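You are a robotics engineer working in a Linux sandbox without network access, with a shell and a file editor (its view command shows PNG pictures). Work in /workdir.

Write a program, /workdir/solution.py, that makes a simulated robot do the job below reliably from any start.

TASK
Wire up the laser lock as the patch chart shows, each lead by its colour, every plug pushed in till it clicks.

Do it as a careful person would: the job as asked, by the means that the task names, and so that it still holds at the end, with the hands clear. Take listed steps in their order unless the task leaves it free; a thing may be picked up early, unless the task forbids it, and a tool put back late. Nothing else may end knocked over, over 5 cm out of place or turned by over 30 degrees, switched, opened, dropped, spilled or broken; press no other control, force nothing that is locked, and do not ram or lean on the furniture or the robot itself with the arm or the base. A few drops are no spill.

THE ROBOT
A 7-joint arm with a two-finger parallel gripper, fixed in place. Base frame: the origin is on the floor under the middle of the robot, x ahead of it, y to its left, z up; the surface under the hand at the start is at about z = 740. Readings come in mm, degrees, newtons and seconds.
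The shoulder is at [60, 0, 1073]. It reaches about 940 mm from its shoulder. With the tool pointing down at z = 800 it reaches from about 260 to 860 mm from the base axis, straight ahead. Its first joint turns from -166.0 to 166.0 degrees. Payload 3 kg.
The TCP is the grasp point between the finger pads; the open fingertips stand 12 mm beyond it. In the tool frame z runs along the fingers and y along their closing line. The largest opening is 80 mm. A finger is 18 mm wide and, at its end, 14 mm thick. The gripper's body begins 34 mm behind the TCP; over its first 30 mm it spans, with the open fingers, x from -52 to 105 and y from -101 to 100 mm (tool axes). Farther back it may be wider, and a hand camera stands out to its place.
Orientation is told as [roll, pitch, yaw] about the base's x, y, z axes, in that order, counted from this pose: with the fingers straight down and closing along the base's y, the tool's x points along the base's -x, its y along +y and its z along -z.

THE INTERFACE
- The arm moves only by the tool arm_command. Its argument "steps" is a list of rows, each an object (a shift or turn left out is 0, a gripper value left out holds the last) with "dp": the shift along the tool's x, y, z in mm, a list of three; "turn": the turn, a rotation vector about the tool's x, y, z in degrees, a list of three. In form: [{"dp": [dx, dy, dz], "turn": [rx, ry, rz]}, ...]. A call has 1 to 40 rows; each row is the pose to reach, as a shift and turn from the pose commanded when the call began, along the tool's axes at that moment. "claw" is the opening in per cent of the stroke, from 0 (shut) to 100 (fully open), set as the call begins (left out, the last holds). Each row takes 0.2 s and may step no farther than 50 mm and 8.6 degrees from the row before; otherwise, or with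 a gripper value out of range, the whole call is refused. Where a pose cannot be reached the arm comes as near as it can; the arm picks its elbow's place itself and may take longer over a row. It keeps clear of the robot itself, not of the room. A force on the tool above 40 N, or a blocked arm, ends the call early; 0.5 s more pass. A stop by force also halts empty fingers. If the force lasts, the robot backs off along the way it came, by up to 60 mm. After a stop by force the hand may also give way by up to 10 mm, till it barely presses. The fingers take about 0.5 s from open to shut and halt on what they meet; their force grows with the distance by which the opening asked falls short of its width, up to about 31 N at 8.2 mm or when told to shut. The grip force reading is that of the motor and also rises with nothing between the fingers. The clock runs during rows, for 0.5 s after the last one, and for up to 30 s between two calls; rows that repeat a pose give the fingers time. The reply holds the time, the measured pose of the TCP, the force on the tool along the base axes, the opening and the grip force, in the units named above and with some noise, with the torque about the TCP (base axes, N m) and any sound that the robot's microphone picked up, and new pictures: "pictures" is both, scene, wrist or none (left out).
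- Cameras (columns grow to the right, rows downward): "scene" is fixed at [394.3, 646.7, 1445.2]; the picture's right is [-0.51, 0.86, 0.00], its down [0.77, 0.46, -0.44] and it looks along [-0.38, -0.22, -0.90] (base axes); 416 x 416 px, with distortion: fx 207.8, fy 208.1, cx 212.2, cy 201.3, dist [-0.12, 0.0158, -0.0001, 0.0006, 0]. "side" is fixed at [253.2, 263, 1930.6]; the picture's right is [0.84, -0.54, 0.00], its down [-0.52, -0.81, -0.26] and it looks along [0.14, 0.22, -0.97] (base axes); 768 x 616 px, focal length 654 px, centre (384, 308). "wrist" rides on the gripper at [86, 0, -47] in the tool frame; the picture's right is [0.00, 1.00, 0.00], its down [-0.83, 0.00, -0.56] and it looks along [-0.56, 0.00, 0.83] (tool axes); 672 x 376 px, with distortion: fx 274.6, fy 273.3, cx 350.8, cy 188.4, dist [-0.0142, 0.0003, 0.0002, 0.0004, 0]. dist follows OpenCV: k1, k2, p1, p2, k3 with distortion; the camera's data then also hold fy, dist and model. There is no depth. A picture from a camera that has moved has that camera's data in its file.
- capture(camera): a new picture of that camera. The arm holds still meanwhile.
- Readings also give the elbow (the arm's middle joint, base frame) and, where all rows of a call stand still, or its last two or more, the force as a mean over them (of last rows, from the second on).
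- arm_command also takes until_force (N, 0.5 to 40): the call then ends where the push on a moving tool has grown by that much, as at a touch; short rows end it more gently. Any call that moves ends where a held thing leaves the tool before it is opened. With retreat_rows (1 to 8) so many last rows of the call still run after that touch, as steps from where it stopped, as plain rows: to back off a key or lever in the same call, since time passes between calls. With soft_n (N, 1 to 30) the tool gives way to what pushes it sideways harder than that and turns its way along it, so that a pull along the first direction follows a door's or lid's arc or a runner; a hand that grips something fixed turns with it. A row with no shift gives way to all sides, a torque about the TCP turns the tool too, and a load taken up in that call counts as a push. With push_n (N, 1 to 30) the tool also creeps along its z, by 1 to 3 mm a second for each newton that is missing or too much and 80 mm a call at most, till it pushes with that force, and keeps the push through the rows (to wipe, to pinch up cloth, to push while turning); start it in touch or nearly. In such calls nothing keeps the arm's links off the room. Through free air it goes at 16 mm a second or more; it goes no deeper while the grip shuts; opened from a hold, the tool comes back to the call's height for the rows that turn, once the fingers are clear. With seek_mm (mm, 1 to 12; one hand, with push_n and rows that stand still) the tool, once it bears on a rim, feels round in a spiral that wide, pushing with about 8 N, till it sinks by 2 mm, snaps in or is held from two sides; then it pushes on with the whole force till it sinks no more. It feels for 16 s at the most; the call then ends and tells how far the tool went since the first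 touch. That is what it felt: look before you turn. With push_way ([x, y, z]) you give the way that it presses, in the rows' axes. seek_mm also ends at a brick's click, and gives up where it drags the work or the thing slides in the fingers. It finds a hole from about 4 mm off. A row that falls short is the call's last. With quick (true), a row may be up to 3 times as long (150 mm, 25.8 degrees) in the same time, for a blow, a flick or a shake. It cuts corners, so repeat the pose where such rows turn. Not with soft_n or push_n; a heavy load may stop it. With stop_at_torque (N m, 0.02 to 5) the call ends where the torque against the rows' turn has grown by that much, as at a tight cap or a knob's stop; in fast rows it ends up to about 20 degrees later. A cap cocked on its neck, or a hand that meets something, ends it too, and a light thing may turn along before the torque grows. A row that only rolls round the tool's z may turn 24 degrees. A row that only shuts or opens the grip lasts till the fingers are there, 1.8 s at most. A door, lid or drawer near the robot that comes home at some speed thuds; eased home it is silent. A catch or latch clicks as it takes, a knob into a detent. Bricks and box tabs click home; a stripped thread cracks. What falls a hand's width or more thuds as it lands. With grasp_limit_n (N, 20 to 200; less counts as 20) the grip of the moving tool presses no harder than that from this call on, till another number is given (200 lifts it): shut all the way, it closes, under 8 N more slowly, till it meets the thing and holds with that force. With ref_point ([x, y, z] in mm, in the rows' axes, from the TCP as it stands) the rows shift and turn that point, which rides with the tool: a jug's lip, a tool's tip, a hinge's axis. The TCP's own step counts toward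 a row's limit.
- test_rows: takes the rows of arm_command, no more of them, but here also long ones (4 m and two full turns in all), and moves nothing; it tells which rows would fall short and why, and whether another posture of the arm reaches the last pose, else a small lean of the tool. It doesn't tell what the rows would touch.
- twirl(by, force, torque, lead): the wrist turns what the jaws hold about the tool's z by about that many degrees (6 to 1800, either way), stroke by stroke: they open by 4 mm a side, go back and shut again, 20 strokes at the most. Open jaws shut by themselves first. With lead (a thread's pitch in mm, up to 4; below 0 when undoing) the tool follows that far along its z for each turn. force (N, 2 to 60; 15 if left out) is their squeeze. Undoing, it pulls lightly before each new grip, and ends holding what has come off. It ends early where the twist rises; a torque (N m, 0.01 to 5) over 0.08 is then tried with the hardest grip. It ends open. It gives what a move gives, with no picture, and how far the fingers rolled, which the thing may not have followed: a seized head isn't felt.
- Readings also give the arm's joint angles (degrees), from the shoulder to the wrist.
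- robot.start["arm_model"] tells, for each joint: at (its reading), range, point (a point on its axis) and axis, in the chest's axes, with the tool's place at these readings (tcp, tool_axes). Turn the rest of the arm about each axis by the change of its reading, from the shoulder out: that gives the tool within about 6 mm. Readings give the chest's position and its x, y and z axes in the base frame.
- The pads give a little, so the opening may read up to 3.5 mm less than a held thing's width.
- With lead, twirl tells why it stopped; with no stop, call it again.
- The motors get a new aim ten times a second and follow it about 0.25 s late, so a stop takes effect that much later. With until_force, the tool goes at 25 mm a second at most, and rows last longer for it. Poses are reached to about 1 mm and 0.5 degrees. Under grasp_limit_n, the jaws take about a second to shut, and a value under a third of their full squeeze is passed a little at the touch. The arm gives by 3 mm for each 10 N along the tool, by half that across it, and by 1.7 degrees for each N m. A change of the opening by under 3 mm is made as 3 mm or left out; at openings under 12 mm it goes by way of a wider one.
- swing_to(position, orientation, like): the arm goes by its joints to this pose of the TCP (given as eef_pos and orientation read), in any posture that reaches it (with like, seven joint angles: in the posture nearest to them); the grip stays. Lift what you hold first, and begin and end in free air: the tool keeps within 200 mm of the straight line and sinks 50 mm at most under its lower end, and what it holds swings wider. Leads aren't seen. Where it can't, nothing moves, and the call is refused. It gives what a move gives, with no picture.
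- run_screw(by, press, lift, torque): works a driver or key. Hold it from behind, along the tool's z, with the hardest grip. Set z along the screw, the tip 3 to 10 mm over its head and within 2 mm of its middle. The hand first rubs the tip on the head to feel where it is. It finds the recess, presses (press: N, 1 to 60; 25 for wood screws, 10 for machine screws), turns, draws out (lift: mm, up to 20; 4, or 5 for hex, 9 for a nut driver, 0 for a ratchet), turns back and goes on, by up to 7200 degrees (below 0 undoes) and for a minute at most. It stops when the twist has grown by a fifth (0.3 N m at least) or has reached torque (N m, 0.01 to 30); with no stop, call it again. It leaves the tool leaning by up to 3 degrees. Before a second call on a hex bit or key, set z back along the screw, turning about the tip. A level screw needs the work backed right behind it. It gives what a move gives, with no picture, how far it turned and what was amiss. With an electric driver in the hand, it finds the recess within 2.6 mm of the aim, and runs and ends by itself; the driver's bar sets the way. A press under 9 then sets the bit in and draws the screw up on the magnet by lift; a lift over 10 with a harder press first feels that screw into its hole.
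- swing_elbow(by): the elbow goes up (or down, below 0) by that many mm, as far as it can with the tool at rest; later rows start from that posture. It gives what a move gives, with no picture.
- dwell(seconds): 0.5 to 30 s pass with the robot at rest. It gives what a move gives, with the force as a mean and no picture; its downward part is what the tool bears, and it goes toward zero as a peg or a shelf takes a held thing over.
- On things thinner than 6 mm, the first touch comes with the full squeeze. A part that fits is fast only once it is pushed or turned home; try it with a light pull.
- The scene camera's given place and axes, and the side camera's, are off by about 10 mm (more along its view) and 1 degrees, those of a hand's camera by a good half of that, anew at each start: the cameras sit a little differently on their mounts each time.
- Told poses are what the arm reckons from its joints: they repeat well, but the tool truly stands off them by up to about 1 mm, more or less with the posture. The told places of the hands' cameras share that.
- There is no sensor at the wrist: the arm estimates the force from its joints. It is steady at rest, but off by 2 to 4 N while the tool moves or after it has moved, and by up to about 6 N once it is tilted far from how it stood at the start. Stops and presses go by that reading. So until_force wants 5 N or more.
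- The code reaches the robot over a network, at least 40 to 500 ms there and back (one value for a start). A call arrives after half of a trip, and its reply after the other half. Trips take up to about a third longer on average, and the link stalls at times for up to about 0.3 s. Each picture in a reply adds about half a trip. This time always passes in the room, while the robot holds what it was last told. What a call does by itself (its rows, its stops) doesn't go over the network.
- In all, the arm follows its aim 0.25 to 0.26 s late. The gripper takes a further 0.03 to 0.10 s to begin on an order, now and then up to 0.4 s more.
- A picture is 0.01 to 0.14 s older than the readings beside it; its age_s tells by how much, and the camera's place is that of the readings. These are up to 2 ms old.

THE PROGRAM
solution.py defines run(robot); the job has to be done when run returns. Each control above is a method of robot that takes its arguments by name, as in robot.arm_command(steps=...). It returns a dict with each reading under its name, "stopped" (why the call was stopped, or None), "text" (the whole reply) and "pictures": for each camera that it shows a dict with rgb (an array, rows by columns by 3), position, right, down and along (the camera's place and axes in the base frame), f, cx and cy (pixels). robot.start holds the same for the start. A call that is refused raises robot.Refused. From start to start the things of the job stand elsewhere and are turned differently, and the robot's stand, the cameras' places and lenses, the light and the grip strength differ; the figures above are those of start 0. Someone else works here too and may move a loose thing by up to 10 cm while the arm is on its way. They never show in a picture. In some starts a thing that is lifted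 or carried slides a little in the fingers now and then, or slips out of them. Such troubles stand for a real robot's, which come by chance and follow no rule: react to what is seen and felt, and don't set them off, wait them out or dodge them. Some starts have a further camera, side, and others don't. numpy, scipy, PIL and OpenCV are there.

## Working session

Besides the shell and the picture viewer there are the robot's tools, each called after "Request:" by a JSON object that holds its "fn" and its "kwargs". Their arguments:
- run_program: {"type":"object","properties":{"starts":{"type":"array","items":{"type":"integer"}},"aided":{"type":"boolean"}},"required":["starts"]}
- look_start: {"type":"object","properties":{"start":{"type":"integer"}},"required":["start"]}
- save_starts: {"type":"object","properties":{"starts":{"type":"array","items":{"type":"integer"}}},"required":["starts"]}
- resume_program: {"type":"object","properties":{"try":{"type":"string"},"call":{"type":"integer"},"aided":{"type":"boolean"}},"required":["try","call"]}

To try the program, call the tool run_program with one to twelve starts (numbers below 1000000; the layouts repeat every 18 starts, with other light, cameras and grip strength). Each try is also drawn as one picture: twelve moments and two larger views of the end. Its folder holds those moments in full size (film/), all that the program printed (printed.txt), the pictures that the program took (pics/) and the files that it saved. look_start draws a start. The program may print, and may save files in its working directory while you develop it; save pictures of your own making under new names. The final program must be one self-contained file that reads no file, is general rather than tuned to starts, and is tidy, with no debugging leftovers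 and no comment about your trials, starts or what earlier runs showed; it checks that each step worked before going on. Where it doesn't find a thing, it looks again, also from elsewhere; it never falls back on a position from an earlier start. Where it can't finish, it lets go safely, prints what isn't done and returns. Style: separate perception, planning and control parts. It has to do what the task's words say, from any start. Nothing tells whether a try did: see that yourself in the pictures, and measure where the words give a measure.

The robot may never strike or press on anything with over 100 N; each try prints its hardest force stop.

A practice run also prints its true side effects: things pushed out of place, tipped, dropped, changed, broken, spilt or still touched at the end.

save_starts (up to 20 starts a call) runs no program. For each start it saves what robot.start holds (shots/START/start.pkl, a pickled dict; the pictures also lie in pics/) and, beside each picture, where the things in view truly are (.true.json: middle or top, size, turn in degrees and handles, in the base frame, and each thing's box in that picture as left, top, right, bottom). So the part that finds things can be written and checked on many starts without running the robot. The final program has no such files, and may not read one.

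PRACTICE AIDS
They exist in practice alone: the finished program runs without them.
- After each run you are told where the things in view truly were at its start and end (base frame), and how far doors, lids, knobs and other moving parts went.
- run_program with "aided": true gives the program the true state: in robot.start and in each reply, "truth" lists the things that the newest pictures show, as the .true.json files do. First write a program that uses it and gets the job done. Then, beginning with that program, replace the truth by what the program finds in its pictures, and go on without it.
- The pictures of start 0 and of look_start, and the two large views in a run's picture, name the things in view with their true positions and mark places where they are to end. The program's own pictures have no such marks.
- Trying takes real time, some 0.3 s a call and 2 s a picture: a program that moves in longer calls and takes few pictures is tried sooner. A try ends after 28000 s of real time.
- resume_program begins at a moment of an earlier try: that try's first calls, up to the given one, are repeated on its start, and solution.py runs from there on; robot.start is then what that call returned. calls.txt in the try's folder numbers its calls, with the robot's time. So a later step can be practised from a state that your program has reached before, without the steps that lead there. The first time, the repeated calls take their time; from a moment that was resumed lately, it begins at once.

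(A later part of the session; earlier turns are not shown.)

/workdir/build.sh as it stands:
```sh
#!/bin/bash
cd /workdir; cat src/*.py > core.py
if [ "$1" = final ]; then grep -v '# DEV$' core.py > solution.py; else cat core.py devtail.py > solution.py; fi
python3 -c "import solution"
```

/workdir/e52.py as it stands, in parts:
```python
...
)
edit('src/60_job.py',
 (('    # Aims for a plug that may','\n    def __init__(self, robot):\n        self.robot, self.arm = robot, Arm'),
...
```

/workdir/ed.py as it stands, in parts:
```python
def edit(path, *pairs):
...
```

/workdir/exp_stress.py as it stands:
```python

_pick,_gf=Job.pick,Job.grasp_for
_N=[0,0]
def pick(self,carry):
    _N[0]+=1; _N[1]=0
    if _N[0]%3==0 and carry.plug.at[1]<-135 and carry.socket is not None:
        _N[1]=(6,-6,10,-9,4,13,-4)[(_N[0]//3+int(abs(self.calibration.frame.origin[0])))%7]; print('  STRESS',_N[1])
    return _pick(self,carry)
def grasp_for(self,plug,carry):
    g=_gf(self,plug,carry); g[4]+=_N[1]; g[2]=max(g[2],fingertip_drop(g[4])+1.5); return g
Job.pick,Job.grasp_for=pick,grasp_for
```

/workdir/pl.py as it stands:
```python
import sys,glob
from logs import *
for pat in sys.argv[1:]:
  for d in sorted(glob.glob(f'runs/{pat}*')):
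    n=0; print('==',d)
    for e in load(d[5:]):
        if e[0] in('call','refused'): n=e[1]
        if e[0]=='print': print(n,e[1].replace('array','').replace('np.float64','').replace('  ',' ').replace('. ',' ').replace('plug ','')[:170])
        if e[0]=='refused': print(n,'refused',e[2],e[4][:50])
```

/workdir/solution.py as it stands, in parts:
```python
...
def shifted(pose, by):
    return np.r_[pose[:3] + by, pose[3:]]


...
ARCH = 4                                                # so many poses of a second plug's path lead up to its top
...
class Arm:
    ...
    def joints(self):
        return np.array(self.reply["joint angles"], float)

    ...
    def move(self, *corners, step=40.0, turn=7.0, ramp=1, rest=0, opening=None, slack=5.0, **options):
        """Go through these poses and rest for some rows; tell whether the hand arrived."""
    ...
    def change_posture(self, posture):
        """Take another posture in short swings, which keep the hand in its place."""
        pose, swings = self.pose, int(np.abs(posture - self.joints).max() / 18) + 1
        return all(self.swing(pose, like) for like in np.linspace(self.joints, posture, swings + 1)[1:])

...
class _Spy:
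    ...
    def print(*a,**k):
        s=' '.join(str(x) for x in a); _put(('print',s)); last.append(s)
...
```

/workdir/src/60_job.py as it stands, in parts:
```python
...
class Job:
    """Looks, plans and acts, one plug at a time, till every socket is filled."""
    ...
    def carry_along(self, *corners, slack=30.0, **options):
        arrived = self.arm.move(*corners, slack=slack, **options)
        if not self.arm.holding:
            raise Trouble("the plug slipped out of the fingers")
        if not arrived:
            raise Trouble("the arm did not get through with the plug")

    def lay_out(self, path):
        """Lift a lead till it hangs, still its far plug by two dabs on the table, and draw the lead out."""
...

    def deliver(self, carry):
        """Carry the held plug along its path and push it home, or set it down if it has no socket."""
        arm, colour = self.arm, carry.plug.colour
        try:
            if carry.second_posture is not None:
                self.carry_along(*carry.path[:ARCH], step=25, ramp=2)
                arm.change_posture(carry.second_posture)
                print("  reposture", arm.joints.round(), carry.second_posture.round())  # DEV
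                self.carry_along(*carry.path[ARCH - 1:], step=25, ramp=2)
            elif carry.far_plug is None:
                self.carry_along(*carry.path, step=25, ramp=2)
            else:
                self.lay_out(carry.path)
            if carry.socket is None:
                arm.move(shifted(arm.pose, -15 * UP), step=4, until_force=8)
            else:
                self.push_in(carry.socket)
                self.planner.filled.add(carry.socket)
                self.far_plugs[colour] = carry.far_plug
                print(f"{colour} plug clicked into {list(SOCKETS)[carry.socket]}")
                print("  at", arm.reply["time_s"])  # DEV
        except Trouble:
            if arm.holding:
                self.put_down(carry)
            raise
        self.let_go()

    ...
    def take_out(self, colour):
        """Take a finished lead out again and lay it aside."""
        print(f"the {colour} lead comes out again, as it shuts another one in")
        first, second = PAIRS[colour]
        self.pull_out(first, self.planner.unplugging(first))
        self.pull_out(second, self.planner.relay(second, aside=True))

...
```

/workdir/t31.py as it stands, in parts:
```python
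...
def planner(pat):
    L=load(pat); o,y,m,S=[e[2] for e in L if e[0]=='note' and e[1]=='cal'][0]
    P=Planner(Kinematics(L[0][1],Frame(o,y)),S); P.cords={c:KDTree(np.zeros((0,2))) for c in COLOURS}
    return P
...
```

```bash
cd /workdir && python3 pl.py 018 | sed -n 790,811p; python3 cs.py 018_start168 517-534; sed -n 186,204p src/40_plan.py; cat src/30_kin.py
```

```text
481  push 2 (0, 0, 1) -0.1 snap [ 0  1.6 -0.5] [ 1.7 -17.8  4 ] 11.8
481 yellow clicked into SCOPE X
481  at 943.5
486  far [ 366 -160.] [(([ 363., -168.]), -1, (0.91))]
491  measured yellow [ 363.1 -168.7  6.6] -3 0.4 0.9 True
494  gripped 11.2 18.9 [-0.7 0.3 0.1 0.2 -0 -0.1] [ 0.4 -0.4 1 ]
497 trying again: the arm did not get through with the plug
497  at 976.7
502  far [ 366 -160.] [(([ 360., -165.]), 3, (0.92))]
507  measured yellow [ 360.6 -164.8  6.5] 4 -0.2 0.9 True
510  gripped 11.6 18.9 [-0.6 -0.3 0 -0.1 0 -0.2] [2 0.3 0.2]
514 trying again: the arm did not get through with the plug
514  at 1012.1
519  far [ 366 -160.] [(([ 358., -162.]), 8, (0.93))]
524  measured yellow [ 358 -161.7  6.4] 9 1.2 0.89 True
527  gripped 11.8 18.9 [ 0.4 -0.6 -0.4 0.1 0  0 ] [ 1.1 1.9 -0.9]
530  push 1 (0, 0, 1) 1.7 snap [-0.1 1.4 -0.4] [ 1.1 -16.7  1.8] 11.6
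530 yellow clicked into DETECTOR MON
530  at 1042.2
541  holes [] missed []
541 all eight leads are in, and every has clicked
== runs/018_start169
517 arm_c 1 1015.9 [ 350. -166.  150.    3.   21.   -0.] [132.   6. -56. 147. -34.  27. 103.] 79.6 [ 1. -0. -1.] {'claw': 100.0}   
518 swing 0 1019.4 [ 366. -123.  207.   90.  -29.    0.] [ 73.  18.   1. 111.  -8.  79. -12.] 79.6 [ 1.  1. -1.]    
519 arm_c 1 1020.1 [ 366. -123.  207.   90.  -29.    0.] [ 73.  18.   1. 111.  -8.  79. -12.] 79.6 [ 1.  1. -1.] {'pictures': 'wrist'}   
520 swing 0 1023.9 [ 328. -166.  140.    8.   21.   -0.] [ 84.   4.  -7. 148. -44.  28. 108.] 79.6 [ 3.  0. -1.]    
521 arm_c 1 1024.7 [ 328. -166.  140.    8.   21.   -0.] [ 84.   4.  -7. 148. -44.  28. 108.] 79.6 [ 3.  0. -1.] {'pictures': 'wrist'}   
522 test_rows
523 arm_c 1 1026.2 [ 347. -164.  130.    8.   21.    0.] [ 88.   7. -15. 147. -45.  25. 108.] 20.5 [ 1. -1.  0.] {'claw': 26.25}   
524 arm_c 3 1027.3 [ 348. -163.   58.    8.   21.    0.] [ 92.  20. -19. 143. -54.  16. 118.] 20.5 [ 2. -1.  0.] {'pictures': 'wrist'}   
525 arm_c 2 1028.7 [ 347. -162.   34.    8.   21.   -0.] [ 99.  26. -26. 142. -52.  10. 118.] 20.5 [ 0.  0. -0.]    
526 arm_c 6 1030.5 [ 348. -163.   19.    8.   21.   -0.] [107.  30. -33. 142. -42.   5. 112.] 20.5 [ 1.  2. -0.] {'until_force': 10}   
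527 arm_c 3 1031.8 [ 348. -164.   19.    9.   21.    0.] [107.  30. -33. 143. -42.   5. 112.] 11.8 [ 1.  2. -1.] {'claw': 0.0}   
528 arm_c 28 1038.3 [ 40. -41.  50.  90.  21.  -0.] [118.  33. -13. 129. -19.  -2.  38.] 11.6 [-1. -1. -0.]    
529 arm_c 2 1039.2 [ 40. -39.  53.  90.  22.   0.] [118.  33. -14. 129. -25.  -2.  42.] 11.6 [-1. -1.  1.]    
530 arm_c 12 1042.2 [ 40. -22.  52.  90.  21.  -0.] [114.  34. -10. 125. -24.   0.  40.] 11.6 [  1. -17.   2.] {'until_force': 24} snap  
531 arm_c 3 1044.0 [ 40. -22.  52.  90.  22.  -0.] [114.  34. -10. 125. -24.   0.  40.] 22.6 [ 1. -2.  0.] {'claw': 28.75}   
532 arm_c 3 1045.1 [ 40. -29. 151.  90.  22.  -0.] [111.  19.  -6. 130. -23.  10.  37.] 22.6 [-0. -2.  0.]    
533 arm_c 1 1046.0 [ 40. -29. 151.  90.  22.  -0.] [111.  19.  -6. 130. -23.  10.  37.] 80.0 [-0. -2.  0.] {'claw': 100.0}   
534 swing 0 1047.4 [  61. -111.  170.   90.    0.   -0.] [101.   9.   6. 134.  -2.  37.  18.] 80.0 [-0. -0.  0.]    
    def _arch(self, plug, grasp, socket):
        """The carry of a lead's second plug from a grasp to a socket, or None."""
        path = self.second_path(grasp, socket)
        posture, cost = self._feasible(grasp, path)
        if posture is not None:
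            return Carry(plug, socket, grasp, path, posture, cost, None)
        posture, cost = self._feasible(grasp, path[:ARCH])
        if posture is not None:
            top = self.kinematics.follow(posture[None], spread([*hover_poses(grasp), *path[:ARCH]], 50, 10))[0][0]
            second, ease = self.kinematics.best_posture(path[ARCH - 1:], top)
            between = self.kinematics.follow(np.linspace(top, second, 8), np.tile(path[ARCH - 1], (2, 1)))[1]
            if min(ease, between.min()) > MIN_EASE:
                return Carry(plug, socket, grasp, path, posture, cost + 1, None, second)
        return None

    def _landings(self, colour):
        """Ways to lay a lead out from one of its sockets: cost, socket, landing and far plug, cheapest first."""
        ways = []
        for socket, side, lane in product(PAIRS[colour], (-1, 1), (160, 175, 190, 205)):
# ======================================================================================
# Planning: reach and clearance
# ======================================================================================

class Kinematics:
    """The arm's model in a frame, for many postures at once."""

    MAST = np.array([-160.0, 165.0, 0.0])       # the post on the robot's stand, in the base frame
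    BERTHS = np.array([[110] * 6, [115] * 6, np.linspace(132, 88, 6), [88] * 6])    # from it, along each link

    def __init__(self, start, frame):
        model, chest = start["arm_model"], np.array(start["chest position"])
        self.zero, self.limits = np.array(model["at"]), np.array(model["range"]).T
        self.points = frame.local(np.array(model["point"]) + chest)
        self.axes = np.array(model["axis"]) @ frame.axes
        self.axes /= np.linalg.norm(self.axes, axis=1, keepdims=True)
        self.crosses = np.cross(np.eye(3), self.axes[:, None])
        self.tcp = frame.local(np.array(model["tcp"]) + chest)
        self.tool = frame.axes.T @ orthonormal(np.array(model["tool_axes"]).T)
        self.shoulder, self.mast, self.yaw = self.points[0], frame.local(self.MAST), frame.yaw

    def forward(self, q):
        """TCP, tool axes, joint points and joint axes for rows of joint angles."""
        angles = np.radians(q - self.zero)[..., None, None]
        turns = np.eye(3) + np.sin(angles) * self.crosses + (1 - np.cos(angles)) * (self.crosses @ self.crosses)
        turn, shift = np.tile(np.eye(3), (len(q), 1, 1)), np.zeros((len(q), 3))
        points, axes = np.zeros((2, len(q), 7, 3))
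        for i in range(7):
            points[:, i], axes[:, i] = turn @ self.points[i] + shift, turn @ self.axes[i]
            turn = turn @ turns[:, i]
            shift = points[:, i] - turn @ self.points[i]
        return turn @ self.tcp + shift, turn @ self.tool, points, axes

    def _step(self, q, position, tool, freedom=np.ones(7)):
        """One least-motion step toward a pose, and how far off (about mm) the arm was before it."""
        tcp, axes_now, points, axes = self.forward(q)
        error = np.c_[(position - tcp) / 1000, Rotation.from_matrix(tool @ axes_now.transpose(0, 2, 1)).as_rotvec()]
        jacobian = np.concatenate([np.cross(axes, tcp[:, None] - points) / 1000, axes], axis=2)
        freedom, move = np.tile(freedom, (len(q), 1)), np.zeros(q.shape)
        for _ in range(2):                      # the other joints make up for one that reaches its stop
            weighted, rest = jacobian * freedom[..., None], error - (np.radians(move)[..., None] * jacobian).sum(axis=1)
            pull = np.linalg.solve(jacobian.transpose(0, 2, 1) @ weighted + 2e-5 * np.eye(6), rest[..., None])
            move += np.degrees(weighted @ pull)[..., 0]
            move /= np.maximum(1, np.abs(move).max(axis=1, keepdims=True) / 25)
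            reached = np.clip(q + move, self.limits[0] + 3, self.limits[1] - 3)
            stopped = reached != q + move
            if not stopped.any():
                break
            freedom, move = freedom * ~stopped, (reached - q) * stopped
        return reached, np.linalg.norm(error * [1000, 1000, 1000, 200, 200, 200], axis=1)

    def azimuth(self, point):
        return near_angle(bearing(point[:2] - self.shoulder[:2]), 90)

    def wrist_yaw(self, yaw, point):
        """This heading at this point, wound the way the last joint can take it."""
        return near_angle(yaw, self.azimuth(point) + 45)

    def postures(self, pose):
        """Postures for a pose, with the elbow swung to different sides."""
        q = np.array([[0, lift, swing, 135, 0, 40, 0] for lift, swings in ((25, range(-90, 91, 15)), (-25, range(60, 136, 25)))
                      for swing in swings], float)
        tcp, axes, _, _ = self.forward(q)
        bearings = np.array([bearing(vector) for vector in (tcp - self.shoulder) @ Frame(yaw=-self.yaw).axes])
        headings = np.array([bearing(-vector) for vector in axes[:, :, 0] @ Frame(yaw=-self.yaw).axes])
        q[:, 0] = self.azimuth(pose) + self.yaw - bearings
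        q[:, 6] = self.azimuth(pose) - pose[3] + near_angle(headings - bearings, 0)
        tool = hand_axes(pose)
        for _ in range(14):
            q, _ = self._step(q, pose[:3], tool, np.array([1, 1, 0.02, 1, 0.5, 1, 1]))
        return q

    def follow(self, q, poses):
        """Follow poses from each of some postures: the postures at the end, and how easy each run is.

        Ease is the least room in degrees to a joint's end stop; racing joints, missed poses
        and coming close to the mast count against it.
        """
        ease = np.full(len(q), 30.0)
        for pose, tool in zip(poses, hand_axes(poses)):
            before = q
            for _ in range(9):
                q, miss = self._step(q, pose[:3], tool)
                if not ((miss > 0.5) & (ease > 0)).any():
                    break
            racing = np.abs(q - before).max(axis=1) * (1 if pose[2] < 75 else 0.5)
            room = np.minimum(q - self.limits[0], self.limits[1] - q).min(axis=1)
            points = self.forward(q)[2][:, [0, 2, 3, 4, 6], :2]
            links = points[:, :-1, None] + np.diff(points, axis=1)[:, :, None] * np.linspace(0, 1, 6)[:, None]
            to_mast = (np.linalg.norm(links - self.mast[:2], axis=-1) - self.BERTHS).min(axis=(1, 2))
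            ease = np.min([ease, room + 5, 45 - racing, 40 - 20 * miss, to_mast / 2 + 5], axis=0)
        return q, ease

    def best_posture(self, corners, present=None):
        """The posture to start a path in, and its ease."""
        q = self.postures(corners[0])
        _, ease = self.follow(q, np.vstack([corners[0], spread(corners, 50, 10)]))
        cost = np.abs(q[:, 2]) / 15 + np.abs(q[:, 4]) / 15 - np.minimum(ease, 22)
        if present is not None:
            cost += np.abs(q - present).max(axis=1) / 40
        return q[cost.argmin()], ease[cost.argmin()]


def hand_parts(opening):
    """The hand as boxes in the tool's axes."""
    gap = opening / 2
    parts = [[[-22, -101, -60], [22, 101, -35]], [[-32, -104, -105], [32, 104, -50]],   # body
             [[-51, -18, -80], [-20, 18, -45]],                                         # block ahead
             [[20, -23, -90], [96, 23, -40]], [[60, -23, -90], [105, 23, -50]],         # camera behind
             [[-50, -50, -230], [50, 50, -105]]]                                        # wrist
    for thick, z0, z1 in ((14, 2, 12), (17, -8, 2), (26, -35, -8)):                     # fingers
        parts += [[[-9, gap, z0], [9, gap + thick, z1]], [[-9, -gap - thick, z0], [9, -gap, z1]]]
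    return np.array(parts, float)


@lru_cache
def hand_outline(opening):
    """Points along the edges of the hand's parts, in the tool's axes."""
    line = np.linspace(0, 1, 9)
    edges = np.vstack([np.insert(np.tile([a, b], (9, 1)).astype(float), axis, line, axis=1)
                       for axis in range(3) for a in (0, 1) for b in (0, 1)])
    return np.vstack([low + edges * (high - low) for low, high in hand_parts(opening)])


def room_to_boxes(positions, axes, opening):
    """Least distance from the hand at these places to the boxes and to the chart leaning behind them."""
    points = positions[:, None] + hand_outline(opening) @ axes.transpose(0, 2, 1)
    to_chart = np.maximum(points[..., 2] - 450, 0.45 * points[..., 2] - 0.9 * (points[..., 1] - 125))
    to_chart = np.maximum(to_chart, np.abs(points[..., 0] - 348) - 480)
    return min(box_distance(points, BOXES).min(), to_chart.min())


def room_to_table(positions, axes, opening):
    return (positions[:, None, 2] + axes[:, 2] @ hand_outline(opening).T).min()


def room_to_balls(pose, opening, balls):
    """Least distance from the hand to balls, given as rows of middle and radius."""
    if not len(balls):
        return np.inf
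    local = (balls[:, :3] - pose[:3]) @ hand_axes(pose)
    return min((box_distance(local, part) - balls[:, 3]).min() for part in hand_parts(opening))


def camera_pose(eye, target, right):
    """The hand pose that aims its camera from the eye at the target, the picture's right near `right`."""
    along = (target - eye) / np.linalg.norm(target - eye)
    right = right - along * (right @ along)
    right /= np.linalg.norm(right)
    in_tool = orthonormal(np.array([[0, 1, 0], [-0.83, 0, -0.56], [-0.56, 0, 0.83]]).T)
    axes = np.array([right, np.cross(along, right), along]).T @ in_tool.T
    return hand_pose(eye - axes @ [86, 0, -47], axes)


def overhead_pose(kinematics, target, height):
    """A reachable pose that looks at a point of the table as steeply as may be, or None."""
    homeward = -heading(kinematics.azimuth(target))
    for back in (0, 50, 100, 150, 200, 260, 320):
        for right in (heading(180), np.cross(homeward, UP)):
            pose = camera_pose(target + height * UP + back * homeward - [0, 25, 0], target, right)
            if kinematics.best_posture([pose, pose])[1] > 8 and room_to_boxes(pose[None, :3], hand_axes([pose]), 80) > 25:
                return pose
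    return None


def socket_view_poses():
    """Poses that show the sockets from many sides, as the fit of the camera's mount needs."""
    for u in (70, 250, 450, 630):
        for yaw, tilt, roll, reach in ((122, 12, -16, 115), (90, 21, 0, 80), (58, 26, 16, 115)):
            position = [u, 0, 0] - reach * heading(yaw) + (85 + abs(roll)) * UP
            yield np.array([*position, yaw, tilt, roll])
```

```bash
cd /workdir && python3 - <<'EOF'
from ed import edit
edit('src/60_job.py',
(('    def deliver(self, carry):','            if carry.socket is None:\n                arm.move(shifted(arm.pose, -15'),'''    def convey(self, carry):
        """Take the held plug along its path, and remember where the arm doesn't get through."""
        arm = self.arm
        try:
            if carry.second_posture is not None:
                self.carry_along(*carry.path[:ARCH], step=25, ramp=2)
                arm.change_posture(carry.second_posture)
                print("  reposture", arm.joints.round(), carry.second_posture.round())  # DEV
                self.carry_along(*carry.path[ARCH - 1:], step=25, ramp=2)
            elif carry.far_plug is None:
                self.carry_along(*carry.path, step=25, ramp=2)
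            else:
                self.lay_out(carry.path)
        except Trouble:
            if arm.holding:
                self.planner.barred.append((carry.grasp, arm.pose))
            raise

    def deliver(self, carry):
        """Bring the held plug to its socket and push it home, or set it down if it has no socket."""
        arm, colour = self.arm, carry.plug.colour
        try:
            self.convey(carry)
'''))
EOF
cat >> exp_stress.py <<'EOF'
_sl=Job.start_lead
_T=[0]
def start_lead(self,again):
    f=self.planner.filled
    if len(f)>=2*(1+int(abs(self.calibration.frame.origin[0]))%6) and not _T[0]:
        _T[0]=1
        return self.take_out(list(self.far_plugs)[-1])
    return _sl(self,again)
Job.start_lead=start_lead
EOF
sed -i 's/_N\[0\]%3==0/_N[0]%4==0/' exp_stress.py
./build.sh && cat exp_stress.py >> solution.py && python3 -c "import solution" && cp -r src src_023; sed -n '/def convey/,/def take_seated/p' src/60_job.py
```

```text
    def convey(self, carry):
        """Take the held plug along its path, and remember where the arm doesn't get through."""
        arm = self.arm
        try:
            if carry.second_posture is not None:
                self.carry_along(*carry.path[:ARCH], step=25, ramp=2)
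                arm.change_posture(carry.second_posture)
                print("  reposture", arm.joints.round(), carry.second_posture.round())  # DEV
                self.carry_along(*carry.path[ARCH - 1:], step=25, ramp=2)
            elif carry.far_plug is None:
                self.carry_along(*carry.path, step=25, ramp=2)
            else:
                self.lay_out(carry.path)
        except Trouble:
            if arm.holding:
                self.planner.barred.append((carry.grasp, arm.pose))
            raise

    def deliver(self, carry):
        """Bring the held plug to its socket and push it home, or set it down if it has no socket."""
        arm, colour = self.arm, carry.plug.colour
        try:
            self.convey(carry)
            if carry.socket is None:
                arm.move(shifted(arm.pose, -15 * UP), step=4, until_force=8)
            else:
                self.push_in(carry.socket)
                self.planner.filled.add(carry.socket)
                self.far_plugs[colour] = carry.far_plug
                print(f"{colour} plug clicked into {list(SOCKETS)[carry.socket]}")
                print("  at", arm.reply["time_s"])  # DEV
        except Trouble:
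            if arm.holding:
                self.put_down(carry)
            raise
        self.let_go()

    def take_seated(self, socket, posture=None):
```

Request:
{"fn": "run_program", "kwargs": {"starts": [185,186,187,188,189,190,191,192,193,194,195,196], "aided": true}}

```text
start 185: the program ran to its end; ended at 1225 s after 598 calls; force stops 0; side effects: none; picture: runs/023_start185/film.png
truly, at the start (base frame, mm): red coaxial lead middle [642.0, -168.0, 743.0]; red plug middle [519.0, -42.0, 746.0], turned -135.0 degrees; red plug middle [764.0, -295.0, 746.0], turned 43.0 degrees; yellow coaxial lead middle [692.0, -135.0, 743.0]; yellow plug middle [548.0, -35.0, 746.0], turned 61.0 degrees; yellow plug middle [824.0, -252.0, 746.0], turned -132.0 degrees; green coaxial lead middle [377.0, 359.0, 743.0]; green plug middle [270.0, 499.0, 746.0], turned 42.0 degrees; green plug middle [481.0, 216.0, 746.0], turned -140.0 degrees; white coaxial lead middle [643.0, -61.0, 743.0]; white plug middle [521.0, 66.0, 746.0], turned 43.0 degrees; white plug middle [766.0, -187.0, 746.0], turned -133.0 degrees; blue coaxial lead middle [264.0, 192.0, 743.0]; blue plug middle [141.0, 318.0, 746.0], turned -135.0 degrees; blue plug middle [386.0, 65.0, 746.0], turned 43.0 degrees; purple coaxial lead middle [741.0, -16.0, 743.0]
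truly, at the end (base frame, mm): red coaxial lead middle [358.0, 293.0, 764.0]; red plug middle [480.0, 285.0, 780.0], turned -45.0 degrees; red plug middle [348.0, 417.0, 780.0], turned -45.0 degrees; yellow coaxial lead middle [337.0, 299.0, 760.0]; yellow plug middle [414.0, 351.0, 780.0], turned -45.0 degrees; yellow plug middle [377.0, 389.0, 780.0], turned -45.0 degrees; green coaxial lead middle [410.0, 228.0, 759.0]; green plug middle [442.0, 323.0, 780.0], turned 123.0 degrees; green plug middle [508.0, 257.0, 780.0], turned -48.0 degrees; white coaxial lead middle [520.0, 121.0, 760.0]; white plug middle [624.0, 141.0, 780.0], turned 135.0 degrees; white plug middle [536.0, 229.0, 780.0], turned 135.0 degrees; blue coaxial lead middle [572.0, 78.0, 756.0]; blue plug middle [565.0, 201.0, 780.0], turned 134.0 degrees; blue plug middle [690.0, 75.0, 780.0], turned 134.0 degrees; purple coaxial lead middle [664.0, -12.0, 759.0]
all eight leads are in, and every plug has clicked
wall 2006 cpu 58

start 186: the program ran to its end; ended at 1489 s after 656 calls; force stops 0; side effects: none; picture: runs/023_start186/film.png
truly, at the start (base frame, mm): red coaxial lead middle [466.0, 364.0, 743.0]; red plug middle [290.0, 366.0, 746.0], turned -90.0 degrees; red plug middle [642.0, 360.0, 746.0], turned 88.0 degrees; yellow coaxial lead middle [494.0, 479.0, 743.0]; yellow plug middle [327.0, 522.0, 746.0], turned -119.0 degrees; yellow plug middle [667.0, 494.0, 746.0], turned 99.0 degrees; green coaxial lead middle [-128.0, 582.0, 743.0]; green plug middle [-303.0, 602.0, 746.0], turned -97.0 degrees; green plug middle [47.0, 560.0, 746.0], turned 82.0 degrees; white coaxial lead middle [353.0, 543.0, 743.0]; white plug middle [178.0, 524.0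, 746.0], turned -84.0 degrees; white plug middle [528.0, 560.0, 746.0], turned 95.0 degrees; blue coaxial lead middle [-91.0, 397.0, 743.0]; blue plug middle [-267.0, 389.0, 746.0], turned -87.0 degrees; blue plug middle [85.0, 403.0, 746.0], turned 91.0 degrees; purple coaxial lead middle [334.0, 439.0, 744.0]
truly, at the end (base frame, mm): red coaxial lead middle [-54.0, 512.0, 764.0]; red plug middle [-148.0, 591.0, 780.0], turned 0.0 degrees; red plug middle [38.0, 591.0, 780.0], turned 179.0 degrees; yellow coaxial lead middle [-68.0, 504.0, 764.0]; yellow plug middle [-108.0, 591.0, 780.0], turned -180.0 degrees; yellow plug middle [-55.0, 591.0, 780.0], turned 8.0 degrees; green coaxial lead middle [28.0, 501.0, 758.0]; green plug middle [78.0, 591.0, 780.0], turned 175.0 degrees; green plug middle [-15.0, 591.0, 780.0], turned -2.0 degrees; white coaxial lead middle [175.0, 503.0, 758.0]; white plug middle [118.0, 591.0, 780.0], turned 176.0 degrees; white plug middle [242.0, 591.0, 780.0], turned -2.0 degrees; blue coaxial lead middle [251.0, 510.0, 756.0]; blue plug middle [158.0, 591.0, 780.0], turned 178.0 degrees; blue plug middle [335.0, 591.0, 780.0], turned 179.0 degrees; purple coaxial lead middle [380.0, 511.0, 759.0]
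all eight leads are in, and every plug has clicked
wall 2279 cpu 69

start 187: the program ran to its end; ended at 1363 s after 658 calls; force stops 0; side effects: none; picture: runs/023_start187/film.png
truly, at the start (base frame, mm): red coaxial lead middle [455.0, 362.0, 743.0]; red plug middle [279.0, 354.0, 746.0], turned -87.0 degrees; red plug middle [631.0, 368.0, 746.0], turned 91.0 degrees; yellow coaxial lead middle [396.0, 416.0, 743.0]; yellow plug middle [220.0, 405.0, 746.0], turned 94.0 degrees; yellow plug middle [572.0, 429.0, 746.0], turned -85.0 degrees; green coaxial lead middle [44.0, 569.0, 743.0]; green plug middle [-130.0, 543.0, 746.0], turned -82.0 degrees; green plug middle [218.0, 594.0, 746.0], turned 97.0 degrees; white coaxial lead middle [311.0, 549.0, 743.0]; white plug middle [135.0, 537.0, 746.0], turned -86.0 degrees; white plug middle [487.0, 559.0, 746.0], turned 93.0 degrees; blue coaxial lead middle [-154.0, 429.0, 743.0]; blue plug middle [-326.0, 468.0, 746.0], turned -102.0 degrees; blue plug middle [18.0, 389.0, 746.0], turned 76.0 degrees; purple coaxial lead middle [481.0, 585.0, 743.0]
truly, at the end (base frame, mm): red coaxial lead middle [-26.0, 543.0, 778.0]; red plug middle [38.0, 591.0, 780.0], turned -168.0 degrees; red plug middle [-149.0, 591.0, 780.0], turned -180.0 degrees; yellow coaxial lead middle [-96.0, 504.0, 758.0]; yellow plug middle [-109.0, 591.0, 780.0], turned 0.0 degrees; yellow plug middle [-56.0, 591.0, 780.0], turned -1.0 degrees; green coaxial lead middle [19.0, 502.0, 757.0]; green plug middle [-16.0, 591.0, 780.0], turned 0.0 degrees; green plug middle [78.0, 591.0, 780.0], turned 177.0 degrees; white coaxial lead middle [170.0, 503.0, 758.0]; white plug middle [242.0, 591.0,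 780.0], turned -1.0 degrees; white plug middle [118.0, 591.0, 780.0], turned 32.0 degrees; blue coaxial lead middle [254.0, 510.0, 758.0]; blue plug middle [335.0, 591.0, 780.0], turned -179.0 degrees; blue plug middle [158.0, 591.0, 780.0], turned 0.0 degrees; purple coaxial lead middle [378.0, 510.0, 760.0]
all eight leads are in, and every plug has clicked
wall 2237 cpu 66

start 188: the program ran to its end; ended at 1510 s after 660 calls; force stops 0; side effects: none; picture: runs/023_start188/film.png
truly, at the start (base frame, mm): red coaxial lead middle [451.0, 134.0, 743.0]; red plug middle [326.0, 258.0, 746.0], turned -134.0 degrees; red plug middle [576.0, 10.0, 746.0], turned 44.0 degrees; yellow coaxial lead middle [629.0, 207.0, 743.0]; yellow plug middle [475.0, 292.0, 746.0], turned 62.0 degrees; yellow plug middle [784.0, 123.0, 746.0], turned -118.0 degrees; green coaxial lead middle [327.0, 523.0, 743.0]; green plug middle [180.0, 621.0, 746.0], turned -124.0 degrees; green plug middle [473.0, 425.0, 746.0], turned 56.0 degrees; white coaxial lead middle [452.0, 335.0, 743.0]; white plug middle [320.0, 449.0, 746.0], turned 60.0 degrees; white plug middle [555.0, 193.0, 746.0], turned -149.0 degrees; blue coaxial lead middle [126.0, 544.0, 743.0]; blue plug middle [12.0, 674.0, 746.0], turned -131.0 degrees; blue plug middle [239.0, 413.0, 746.0], turned 49.0 degrees; purple coaxial lead middle [407.0, 208.0, 743.0]
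truly, at the end (base frame, mm): red coaxial lead middle [221.0, 574.0, 757.0]; red plug middle [338.0, 568.0, 780.0], turned 135.0 degrees; red plug middle [207.0, 700.0, 780.0], turned -44.0 degrees; yellow coaxial lead middle [190.0, 586.0, 759.0]; yellow plug middle [273.0, 634.0, 780.0], turned -13.0 degrees; yellow plug middle [235.0, 672.0, 780.0], turned -47.0 degrees; green coaxial lead middle [261.0, 530.0, 758.0]; green plug middle [301.0, 606.0, 780.0], turned 135.0 degrees; green plug middle [367.0, 540.0, 780.0], turned 135.0 degrees; white coaxial lead middle [374.0, 407.0, 763.0]; white plug middle [483.0, 424.0, 780.0], turned -45.0 degrees; white plug middle [395.0, 512.0, 780.0], turned -45.0 degrees; blue coaxial lead middle [434.0, 358.0, 758.0]; blue plug middle [548.0, 358.0, 780.0], turned -45.0 degrees; blue plug middle [423.0, 483.0, 780.0], turned -45.0 degrees; purple coaxial lead middle [521.0, 273.0, 756.0]
all eight leads are in, and every plug has clicked
wall 2645 cpu 56

start 189: the program ran to its end; ended at 2152 s after 990 calls; force stops 0; side effects: none; picture: runs/023_start189/film.png
truly, at the start (base frame, mm): red coaxial lead middle [500.0, 413.0, 743.0]; red plug middle [324.0, 404.0, 746.0], turned -87.0 degrees; red plug middle [676.0, 420.0, 746.0], turned 92.0 degrees; yellow coaxial lead middle [464.0, 479.0, 743.0]; yellow plug middle [288.0, 488.0, 746.0], turned 87.0 degrees; yellow plug middle [640.0, 473.0, 746.0], turned -92.0 degrees; green coaxial lead middle [-45.0, 601.0, 743.0]; green plug middle [-220.0, 613.0, 746.0], turned -94.0 degrees; green plug middle [128.0, 573.0, 746.0], turned 77.0 degrees; white coaxial lead middle [516.0, 528.0, 743.0]; white plug middle [339.0, 525.0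, 746.0], turned -89.0 degrees; white plug middle [692.0, 529.0, 746.0], turned 90.0 degrees; blue coaxial lead middle [-29.0, 430.0, 743.0]; blue plug middle [-205.0, 437.0, 746.0], turned -92.0 degrees; blue plug middle [147.0, 421.0, 746.0], turned 87.0 degrees; purple coaxial lead middle [460.0, 593.0, 743.0]
truly, at the end (base frame, mm): red coaxial lead middle [-4.0, 566.0, 757.0]; red plug middle [-99.0, 641.0, 780.0], turned 3.0 degrees; red plug middle [88.0, 641.0, 780.0], turned 176.0 degrees; yellow coaxial lead middle [-60.0, 570.0, 758.0]; yellow plug middle [-59.0, 641.0, 780.0], turned 178.0 degrees; yellow plug middle [-5.0, 641.0, 779.0], turned 72.0 degrees; green coaxial lead middle [75.0, 552.0, 758.0]; green plug middle [34.0, 641.0, 780.0], turned -166.0 degrees; green plug middle [128.0, 641.0, 780.0], turned 1.0 degrees; white coaxial lead middle [222.0, 553.0, 763.0]; white plug middle [168.0, 641.0, 781.0], turned -180.0 degrees; white plug middle [292.0, 641.0, 780.0], turned -180.0 degrees; blue coaxial lead middle [303.0, 560.0, 758.0]; blue plug middle [385.0, 641.0, 780.0], turned 178.0 degrees; blue plug middle [208.0, 641.0, 780.0], turned 0.0 degrees; purple coaxial lead middle [424.0, 560.0, 760.0]
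all eight leads are in, and every plug has clicked
wall 3708 cpu 74

start 190: the program ran to its end; ended at 2190 s after 866 calls; force stops 0; side effects: none; picture: runs/023_start190/film.png
truly, at the start (base frame, mm): red coaxial lead middle [515.0, 336.0, 743.0]; red plug middle [339.0, 349.0, 746.0], turned -93.0 degrees; red plug middle [691.0, 322.0, 746.0], turned 85.0 degrees; yellow coaxial lead middle [590.0, 420.0, 743.0]; yellow plug middle [416.0, 393.0, 746.0], turned 98.0 degrees; yellow plug middle [765.0, 448.0, 746.0], turned -81.0 degrees; green coaxial lead middle [182.0, 499.0, 743.0]; green plug middle [9.0, 464.0, 746.0], turned -77.0 degrees; green plug middle [355.0, 537.0, 746.0], turned 103.0 degrees; white coaxial lead middle [434.0, 466.0, 745.0]; white plug middle [272.0, 535.0, 747.0], turned 73.0 degrees; white plug middle [594.0, 395.0, 746.0], turned -119.0 degrees; blue coaxial lead middle [95.0, 335.0, 743.0]; blue plug middle [-81.0, 343.0, 746.0], turned -92.0 degrees; blue plug middle [271.0, 326.0, 746.0], turned 86.0 degrees; purple coaxial lead middle [473.0, 503.0, 743.0]
truly, at the end (base frame, mm): red coaxial lead middle [49.0, 461.0, 759.0]; red plug middle [138.0, 541.0, 780.0], turned 0.0 degrees; red plug middle [-49.0, 541.0, 779.0], turned 0.0 degrees; yellow coaxial lead middle [31.0, 450.0, 759.0]; yellow plug middle [-9.0, 541.0, 780.0], turned -1.0 degrees; yellow plug middle [45.0, 541.0, 780.0], turned 180.0 degrees; green coaxial lead middle [117.0, 452.0, 759.0]; green plug middle [84.0, 541.0, 780.0], turned 175.0 degrees; green plug middle [177.0, 541.0, 780.0], turned -180.0 degrees; white coaxial lead middle [315.0, 493.0, 761.0]; white plug middle [218.0, 541.0, 780.0],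 turned 0.0 degrees; white plug middle [342.0, 541.0, 780.0], turned -179.0 degrees; blue coaxial lead middle [349.0, 460.0, 756.0]; blue plug middle [258.0, 541.0, 780.0], turned -2.0 degrees; blue plug middle [434.0, 541.0, 779.0], turned 173.0 degrees; purple coaxial lead middle [482.0, 462.0, 759.0]
all eight leads are in, and every plug has clicked
wall 4034 cpu 91

start 191: the program ran to its end; ended at 1233 s after 579 calls; force stops 0; side effects: none; picture: runs/023_start191/film.png
truly, at the start (base frame, mm): red coaxial lead middle [371.0, -533.0, 743.0]; red plug middle [356.0, -357.0, 746.0], turned -174.0 degrees; red plug middle [385.0, -709.0, 746.0], turned 4.0 degrees; yellow coaxial lead middle [479.0, -588.0, 743.0]; yellow plug middle [490.0, -412.0, 746.0], turned -3.0 degrees; yellow plug middle [469.0, -764.0, 746.0], turned 178.0 degrees; green coaxial lead middle [536.0, -148.0, 743.0]; green plug middle [560.0, 27.0, 746.0], turned 178.0 degrees; green plug middle [497.0, -320.0, 746.0], turned -15.0 degrees; white coaxial lead middle [568.0, -451.0, 743.0]; white plug middle [572.0, -275.0, 746.0], turned 179.0 degrees; white plug middle [563.0, -627.0, 746.0], turned -2.0 degrees; blue coaxial lead middle [368.0, 35.0, 743.0]; blue plug middle [361.0, 211.0, 746.0], turned -179.0 degrees; blue plug middle [373.0, -141.0, 746.0], turned 1.0 degrees; purple coaxial lead middle [520.0, -493.0, 743.0]
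truly, at the end (base frame, mm): red coaxial lead middle [517.0, -49.0, 756.0]; red plug middle [591.0, 49.0, 780.0], turned -82.0 degrees; red plug middle [591.0, -137.0, 780.0], turned 88.0 degrees; yellow coaxial lead middle [500.0, -25.0, 759.0]; yellow plug middle [591.0, 8.0, 781.0], turned 87.0 degrees; yellow plug middle [591.0, -45.0, 780.0], turned 94.0 degrees; green coaxial lead middle [502.0, -122.0, 759.0]; green plug middle [591.0, -84.0, 781.0], turned -76.0 degrees; green plug middle [591.0, -177.0, 780.0], turned 90.0 degrees; white coaxial lead middle [503.0, -270.0, 759.0]; white plug middle [591.0, -341.0, 780.0], turned -88.0 degrees; white plug middle [591.0, -217.0, 780.0], turned -157.0 degrees; blue coaxial lead middle [510.0, -350.0, 757.0]; blue plug middle [591.0, -258.0, 780.0], turned 86.0 degrees; blue plug middle [591.0, -434.0, 780.0], turned 90.0 degrees; purple coaxial lead middle [510.0, -481.0, 762.0]
all eight leads are in, and every plug has clicked
wall 2094 cpu 56

start 192: the program ran to its end; ended at 1424 s after 705 calls; force stops 0; side effects: none; picture: runs/023_start192/film.png
truly, at the start (base frame, mm): red coaxial lead middle [552.0, 482.0, 743.0]; red plug middle [377.0, 497.0, 746.0], turned -94.0 degrees; red plug middle [728.0, 466.0, 746.0], turned 84.0 degrees; yellow coaxial lead middle [473.0, 426.0, 743.0]; yellow plug middle [297.0, 419.0, 746.0], turned 92.0 degrees; yellow plug middle [649.0, 434.0, 746.0], turned -87.0 degrees; green coaxial lead middle [-68.0, 592.0, 743.0]; green plug middle [-243.0, 612.0, 746.0], turned -97.0 degrees; green plug middle [107.0, 570.0, 746.0], turned 85.0 degrees; white coaxial lead middle [542.0, 559.0, 743.0]; white plug middle [367.0,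 545.0, 746.0], turned -91.0 degrees; white plug middle [717.0, 574.0, 746.0], turned 94.0 degrees; blue coaxial lead middle [-37.0, 388.0, 743.0]; blue plug middle [-213.0, 397.0, 746.0], turned -92.0 degrees; blue plug middle [139.0, 377.0, 746.0], turned 86.0 degrees; purple coaxial lead middle [478.0, 552.0, 744.0]
truly, at the end (base frame, mm): red coaxial lead middle [-9.0, 513.0, 760.0]; red plug middle [-98.0, 591.0, 780.0], turned 180.0 degrees; red plug middle [87.0, 591.0, 781.0], turned -179.0 degrees; yellow coaxial lead middle [-49.0, 506.0, 757.0]; yellow plug middle [-6.0, 591.0, 780.0], turned 0.0 degrees; yellow plug middle [-59.0, 591.0, 780.0], turned -168.0 degrees; green coaxial lead middle [91.0, 501.0, 761.0]; green plug middle [35.0, 591.0, 780.0], turned 0.0 degrees; green plug middle [128.0, 591.0, 780.0], turned 6.0 degrees; white coaxial lead middle [238.0, 503.0, 760.0]; white plug middle [168.0, 591.0, 780.0], turned 2.0 degrees; white plug middle [292.0, 591.0, 780.0], turned 5.0 degrees; blue coaxial lead middle [300.0, 510.0, 756.0]; blue plug middle [208.0, 591.0, 780.0], turned 179.0 degrees; blue plug middle [384.0, 591.0, 780.0], turned 176.0 degrees; purple coaxial lead middle [409.0, 517.0, 765.0]
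all eight leads are in, and every plug has clicked
wall 2556 cpu 59

start 193: the program ran to its end; ended at 1379 s after 660 calls; force stops 0; side effects: none; picture: runs/023_start193/film.png
truly, at the start (base frame, mm): red coaxial lead middle [520.0, -38.0, 743.0]; red plug middle [402.0, 92.0, 746.0], turned -137.0 degrees; red plug middle [638.0, -170.0, 746.0], turned 41.0 degrees; yellow coaxial lead middle [583.0, 138.0, 743.0]; yellow plug middle [466.0, 270.0, 746.0], turned 42.0 degrees; yellow plug middle [702.0, 8.0, 746.0], turned -137.0 degrees; green coaxial lead middle [270.0, 455.0, 743.0]; green plug middle [133.0, 566.0, 746.0], turned 58.0 degrees; green plug middle [389.0, 326.0, 746.0], turned -138.0 degrees; white coaxial lead middle [603.0, 0.0, 743.0]; white plug middle [482.0, 128.0, 746.0], turned -137.0 degrees; white plug middle [723.0, -129.0, 746.0], turned 42.0 degrees; blue coaxial lead middle [145.0, 305.0, 743.0]; blue plug middle [14.0, 423.0, 746.0], turned -131.0 degrees; blue plug middle [275.0, 186.0, 746.0], turned 47.0 degrees; purple coaxial lead middle [695.0, 52.0, 743.0]
truly, at the end (base frame, mm): red coaxial lead middle [291.0, 361.0, 758.0]; red plug middle [278.0, 488.0, 780.0], turned 135.0 degrees; red plug middle [409.0, 356.0, 780.0], turned -43.0 degrees; yellow coaxial lead middle [263.0, 373.0, 761.0]; yellow plug middle [306.0, 459.0, 780.0], turned 136.0 degrees; yellow plug middle [344.0, 422.0, 780.0], turned 135.0 degrees; green coaxial lead middle [339.0, 298.0, 759.0]; green plug middle [437.0, 328.0, 780.0], turned -39.0 degrees; green plug middle [372.0, 393.0, 781.0], turned -61.0 degrees; white coaxial lead middle [445.0, 195.0, 758.0]; white plug middle [466.0, 300.0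, 779.0], turned 142.0 degrees; white plug middle [553.0, 212.0, 781.0], turned -154.0 degrees; blue coaxial lead middle [507.0, 145.0, 757.0]; blue plug middle [619.0, 146.0, 780.0], turned 125.0 degrees; blue plug middle [494.0, 271.0, 780.0], turned -47.0 degrees; purple coaxial lead middle [594.0, 58.0, 758.0]
all eight leads are in, and every plug has clicked
wall 2348 cpu 56

start 194: the program ran to its end; ended at 1999 s after 847 calls; force stops 1, the hardest at 40 N; side effects: none; picture: runs/023_start194/film.png
truly, at the start (base frame, mm): red coaxial lead middle [467.0, 132.0, 743.0]; red plug middle [339.0, 253.0, 746.0], turned -133.0 degrees; red plug middle [594.0, 10.0, 746.0], turned 45.0 degrees; yellow coaxial lead middle [662.0, 218.0, 743.0]; yellow plug middle [550.0, 353.0, 746.0], turned 46.0 degrees; yellow plug middle [772.0, 81.0, 746.0], turned -139.0 degrees; green coaxial lead middle [255.0, 662.0, 743.0]; green plug middle [148.0, 802.0, 746.0], turned -143.0 degrees; green plug middle [362.0, 522.0, 746.0], turned 36.0 degrees; white coaxial lead middle [607.0, 289.0, 744.0]; white plug middle [471.0, 399.0, 746.0], turned -135.0 degrees; white plug middle [737.0, 174.0, 746.0], turned 41.0 degrees; blue coaxial lead middle [204.0, 421.0, 743.0]; blue plug middle [62.0, 525.0, 746.0], turned -126.0 degrees; blue plug middle [345.0, 315.0, 746.0], turned 53.0 degrees; purple coaxial lead middle [528.0, 334.0, 744.0]
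truly, at the end (base frame, mm): red coaxial lead middle [230.0, 631.0, 782.0]; red plug middle [207.0, 699.0, 780.0], turned 137.0 degrees; red plug middle [337.0, 568.0, 780.0], turned 132.0 degrees; yellow coaxial lead middle [189.0, 588.0, 758.0]; yellow plug middle [235.0, 672.0, 780.0], turned -46.0 degrees; yellow plug middle [273.0, 634.0, 780.0], turned -45.0 degrees; green coaxial lead middle [282.0, 498.0, 763.0]; green plug middle [367.0, 540.0, 780.0], turned -45.0 degrees; green plug middle [301.0, 606.0, 780.0], turned 135.0 degrees; white coaxial lead middle [375.0, 407.0, 758.0]; white plug middle [483.0, 424.0, 780.0], turned 135.0 degrees; white plug middle [395.0, 512.0, 780.0], turned 135.0 degrees; blue coaxial lead middle [432.0, 359.0, 757.0]; blue plug middle [548.0, 358.0, 780.0], turned 143.0 degrees; blue plug middle [423.0, 483.0, 780.0], turned -44.0 degrees; purple coaxial lead middle [520.0, 279.0, 761.0]
all eight leads are in, and every plug has clicked
wall 3427 cpu 76

start 195: the program ran to its end; ended at 1507 s after 691 calls; force stops 0; side effects: none; picture: runs/023_start195/film.png
truly, at the start (base frame, mm): red coaxial lead middle [449.0, 390.0, 743.0]; red plug middle [273.0, 383.0, 746.0], turned -87.0 degrees; red plug middle [625.0, 396.0, 746.0], turned 91.0 degrees; yellow coaxial lead middle [511.0, 417.0, 743.0]; yellow plug middle [335.0, 423.0, 746.0], turned 88.0 degrees; yellow plug middle [687.0, 412.0, 746.0], turned -91.0 degrees; green coaxial lead middle [-9.0, 583.0, 743.0]; green plug middle [-185.0, 591.0, 746.0], turned -91.0 degrees; green plug middle [167.0, 573.0, 746.0], turned 86.0 degrees; white coaxial lead middle [504.0, 514.0, 743.0]; white plug middle [336.0, 461.0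, 746.0], turned -73.0 degrees; white plug middle [672.0, 566.0, 746.0], turned 106.0 degrees; blue coaxial lead middle [-62.0, 404.0, 743.0]; blue plug middle [-232.0, 447.0, 746.0], turned -102.0 degrees; blue plug middle [110.0, 367.0, 746.0], turned 83.0 degrees; purple coaxial lead middle [511.0, 566.0, 743.0]
truly, at the end (base frame, mm): red coaxial lead middle [-2.0, 512.0, 757.0]; red plug middle [-99.0, 591.0, 780.0], turned -179.0 degrees; red plug middle [87.0, 591.0, 780.0], turned 180.0 degrees; yellow coaxial lead middle [-46.0, 504.0, 758.0]; yellow plug middle [-6.0, 591.0, 780.0], turned 0.0 degrees; yellow plug middle [-58.0, 591.0, 779.0], turned 162.0 degrees; green coaxial lead middle [71.0, 502.0, 758.0]; green plug middle [34.0, 591.0, 779.0], turned -6.0 degrees; green plug middle [127.0, 591.0, 780.0], turned -180.0 degrees; white coaxial lead middle [244.0, 504.0, 762.0]; white plug middle [168.0, 591.0, 781.0], turned -2.0 degrees; white plug middle [292.0, 591.0, 780.0], turned -180.0 degrees; blue coaxial lead middle [299.0, 510.0, 756.0]; blue plug middle [207.0, 591.0, 780.0], turned -10.0 degrees; blue plug middle [385.0, 591.0, 780.0], turned -180.0 degrees; purple coaxial lead middle [428.0, 510.0, 760.0]
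all eight leads are in, and every plug has clicked
wall 2434 cpu 67

start 196: the program ran to its end; ended at 2110 s after 988 calls; force stops 0; side effects: none; picture: runs/023_start196/film.png
truly, at the start (base frame, mm): red coaxial lead middle [501.0, 416.0, 743.0]; red plug middle [325.0, 411.0, 746.0], turned -88.0 degrees; red plug middle [678.0, 419.0, 746.0], turned 90.0 degrees; yellow coaxial lead middle [479.0, 475.0, 743.0]; yellow plug middle [303.0, 466.0, 746.0], turned 93.0 degrees; yellow plug middle [655.0, 486.0, 746.0], turned -86.0 degrees; green coaxial lead middle [-42.0, 588.0, 743.0]; green plug middle [-217.0, 585.0, 746.0], turned -93.0 degrees; green plug middle [132.0, 610.0, 746.0], turned 105.0 degrees; white coaxial lead middle [396.0, 617.0, 743.0]; white plug middle [224.0, 583.0, 746.0], turned -79.0 degrees; white plug middle [570.0, 647.0, 746.0], turned 97.0 degrees; blue coaxial lead middle [-19.0, 415.0, 743.0]; blue plug middle [-196.0, 413.0, 746.0], turned -89.0 degrees; blue plug middle [157.0, 415.0, 746.0], turned 89.0 degrees; purple coaxial lead middle [529.0, 610.0, 744.0]
truly, at the end (base frame, mm): red coaxial lead middle [-1.0, 561.0, 757.0]; red plug middle [-98.0, 641.0, 780.0], turned -179.0 degrees; red plug middle [87.0, 641.0, 780.0], turned 176.0 degrees; yellow coaxial lead middle [-47.0, 551.0, 759.0]; yellow plug middle [-59.0, 641.0, 780.0], turned 180.0 degrees; yellow plug middle [-6.0, 641.0, 780.0], turned 180.0 degrees; green coaxial lead middle [64.0, 553.0, 759.0]; green plug middle [34.0, 641.0, 780.0], turned -177.0 degrees; green plug middle [128.0, 641.0, 780.0], turned 180.0 degrees; white coaxial lead middle [223.0, 553.0, 757.0]; white plug middle [291.0, 641.0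, 780.0], turned -30.0 degrees; white plug middle [167.0, 641.0, 780.0], turned 2.0 degrees; blue coaxial lead middle [299.0, 560.0, 756.0]; blue plug middle [207.0, 641.0, 780.0], turned -169.0 degrees; blue plug middle [385.0, 641.0, 780.0], turned 178.0 degrees; purple coaxial lead middle [440.0, 570.0, 766.0]
all eight leads are in, and every plug has clicked
wall 4002 cpu 69
```

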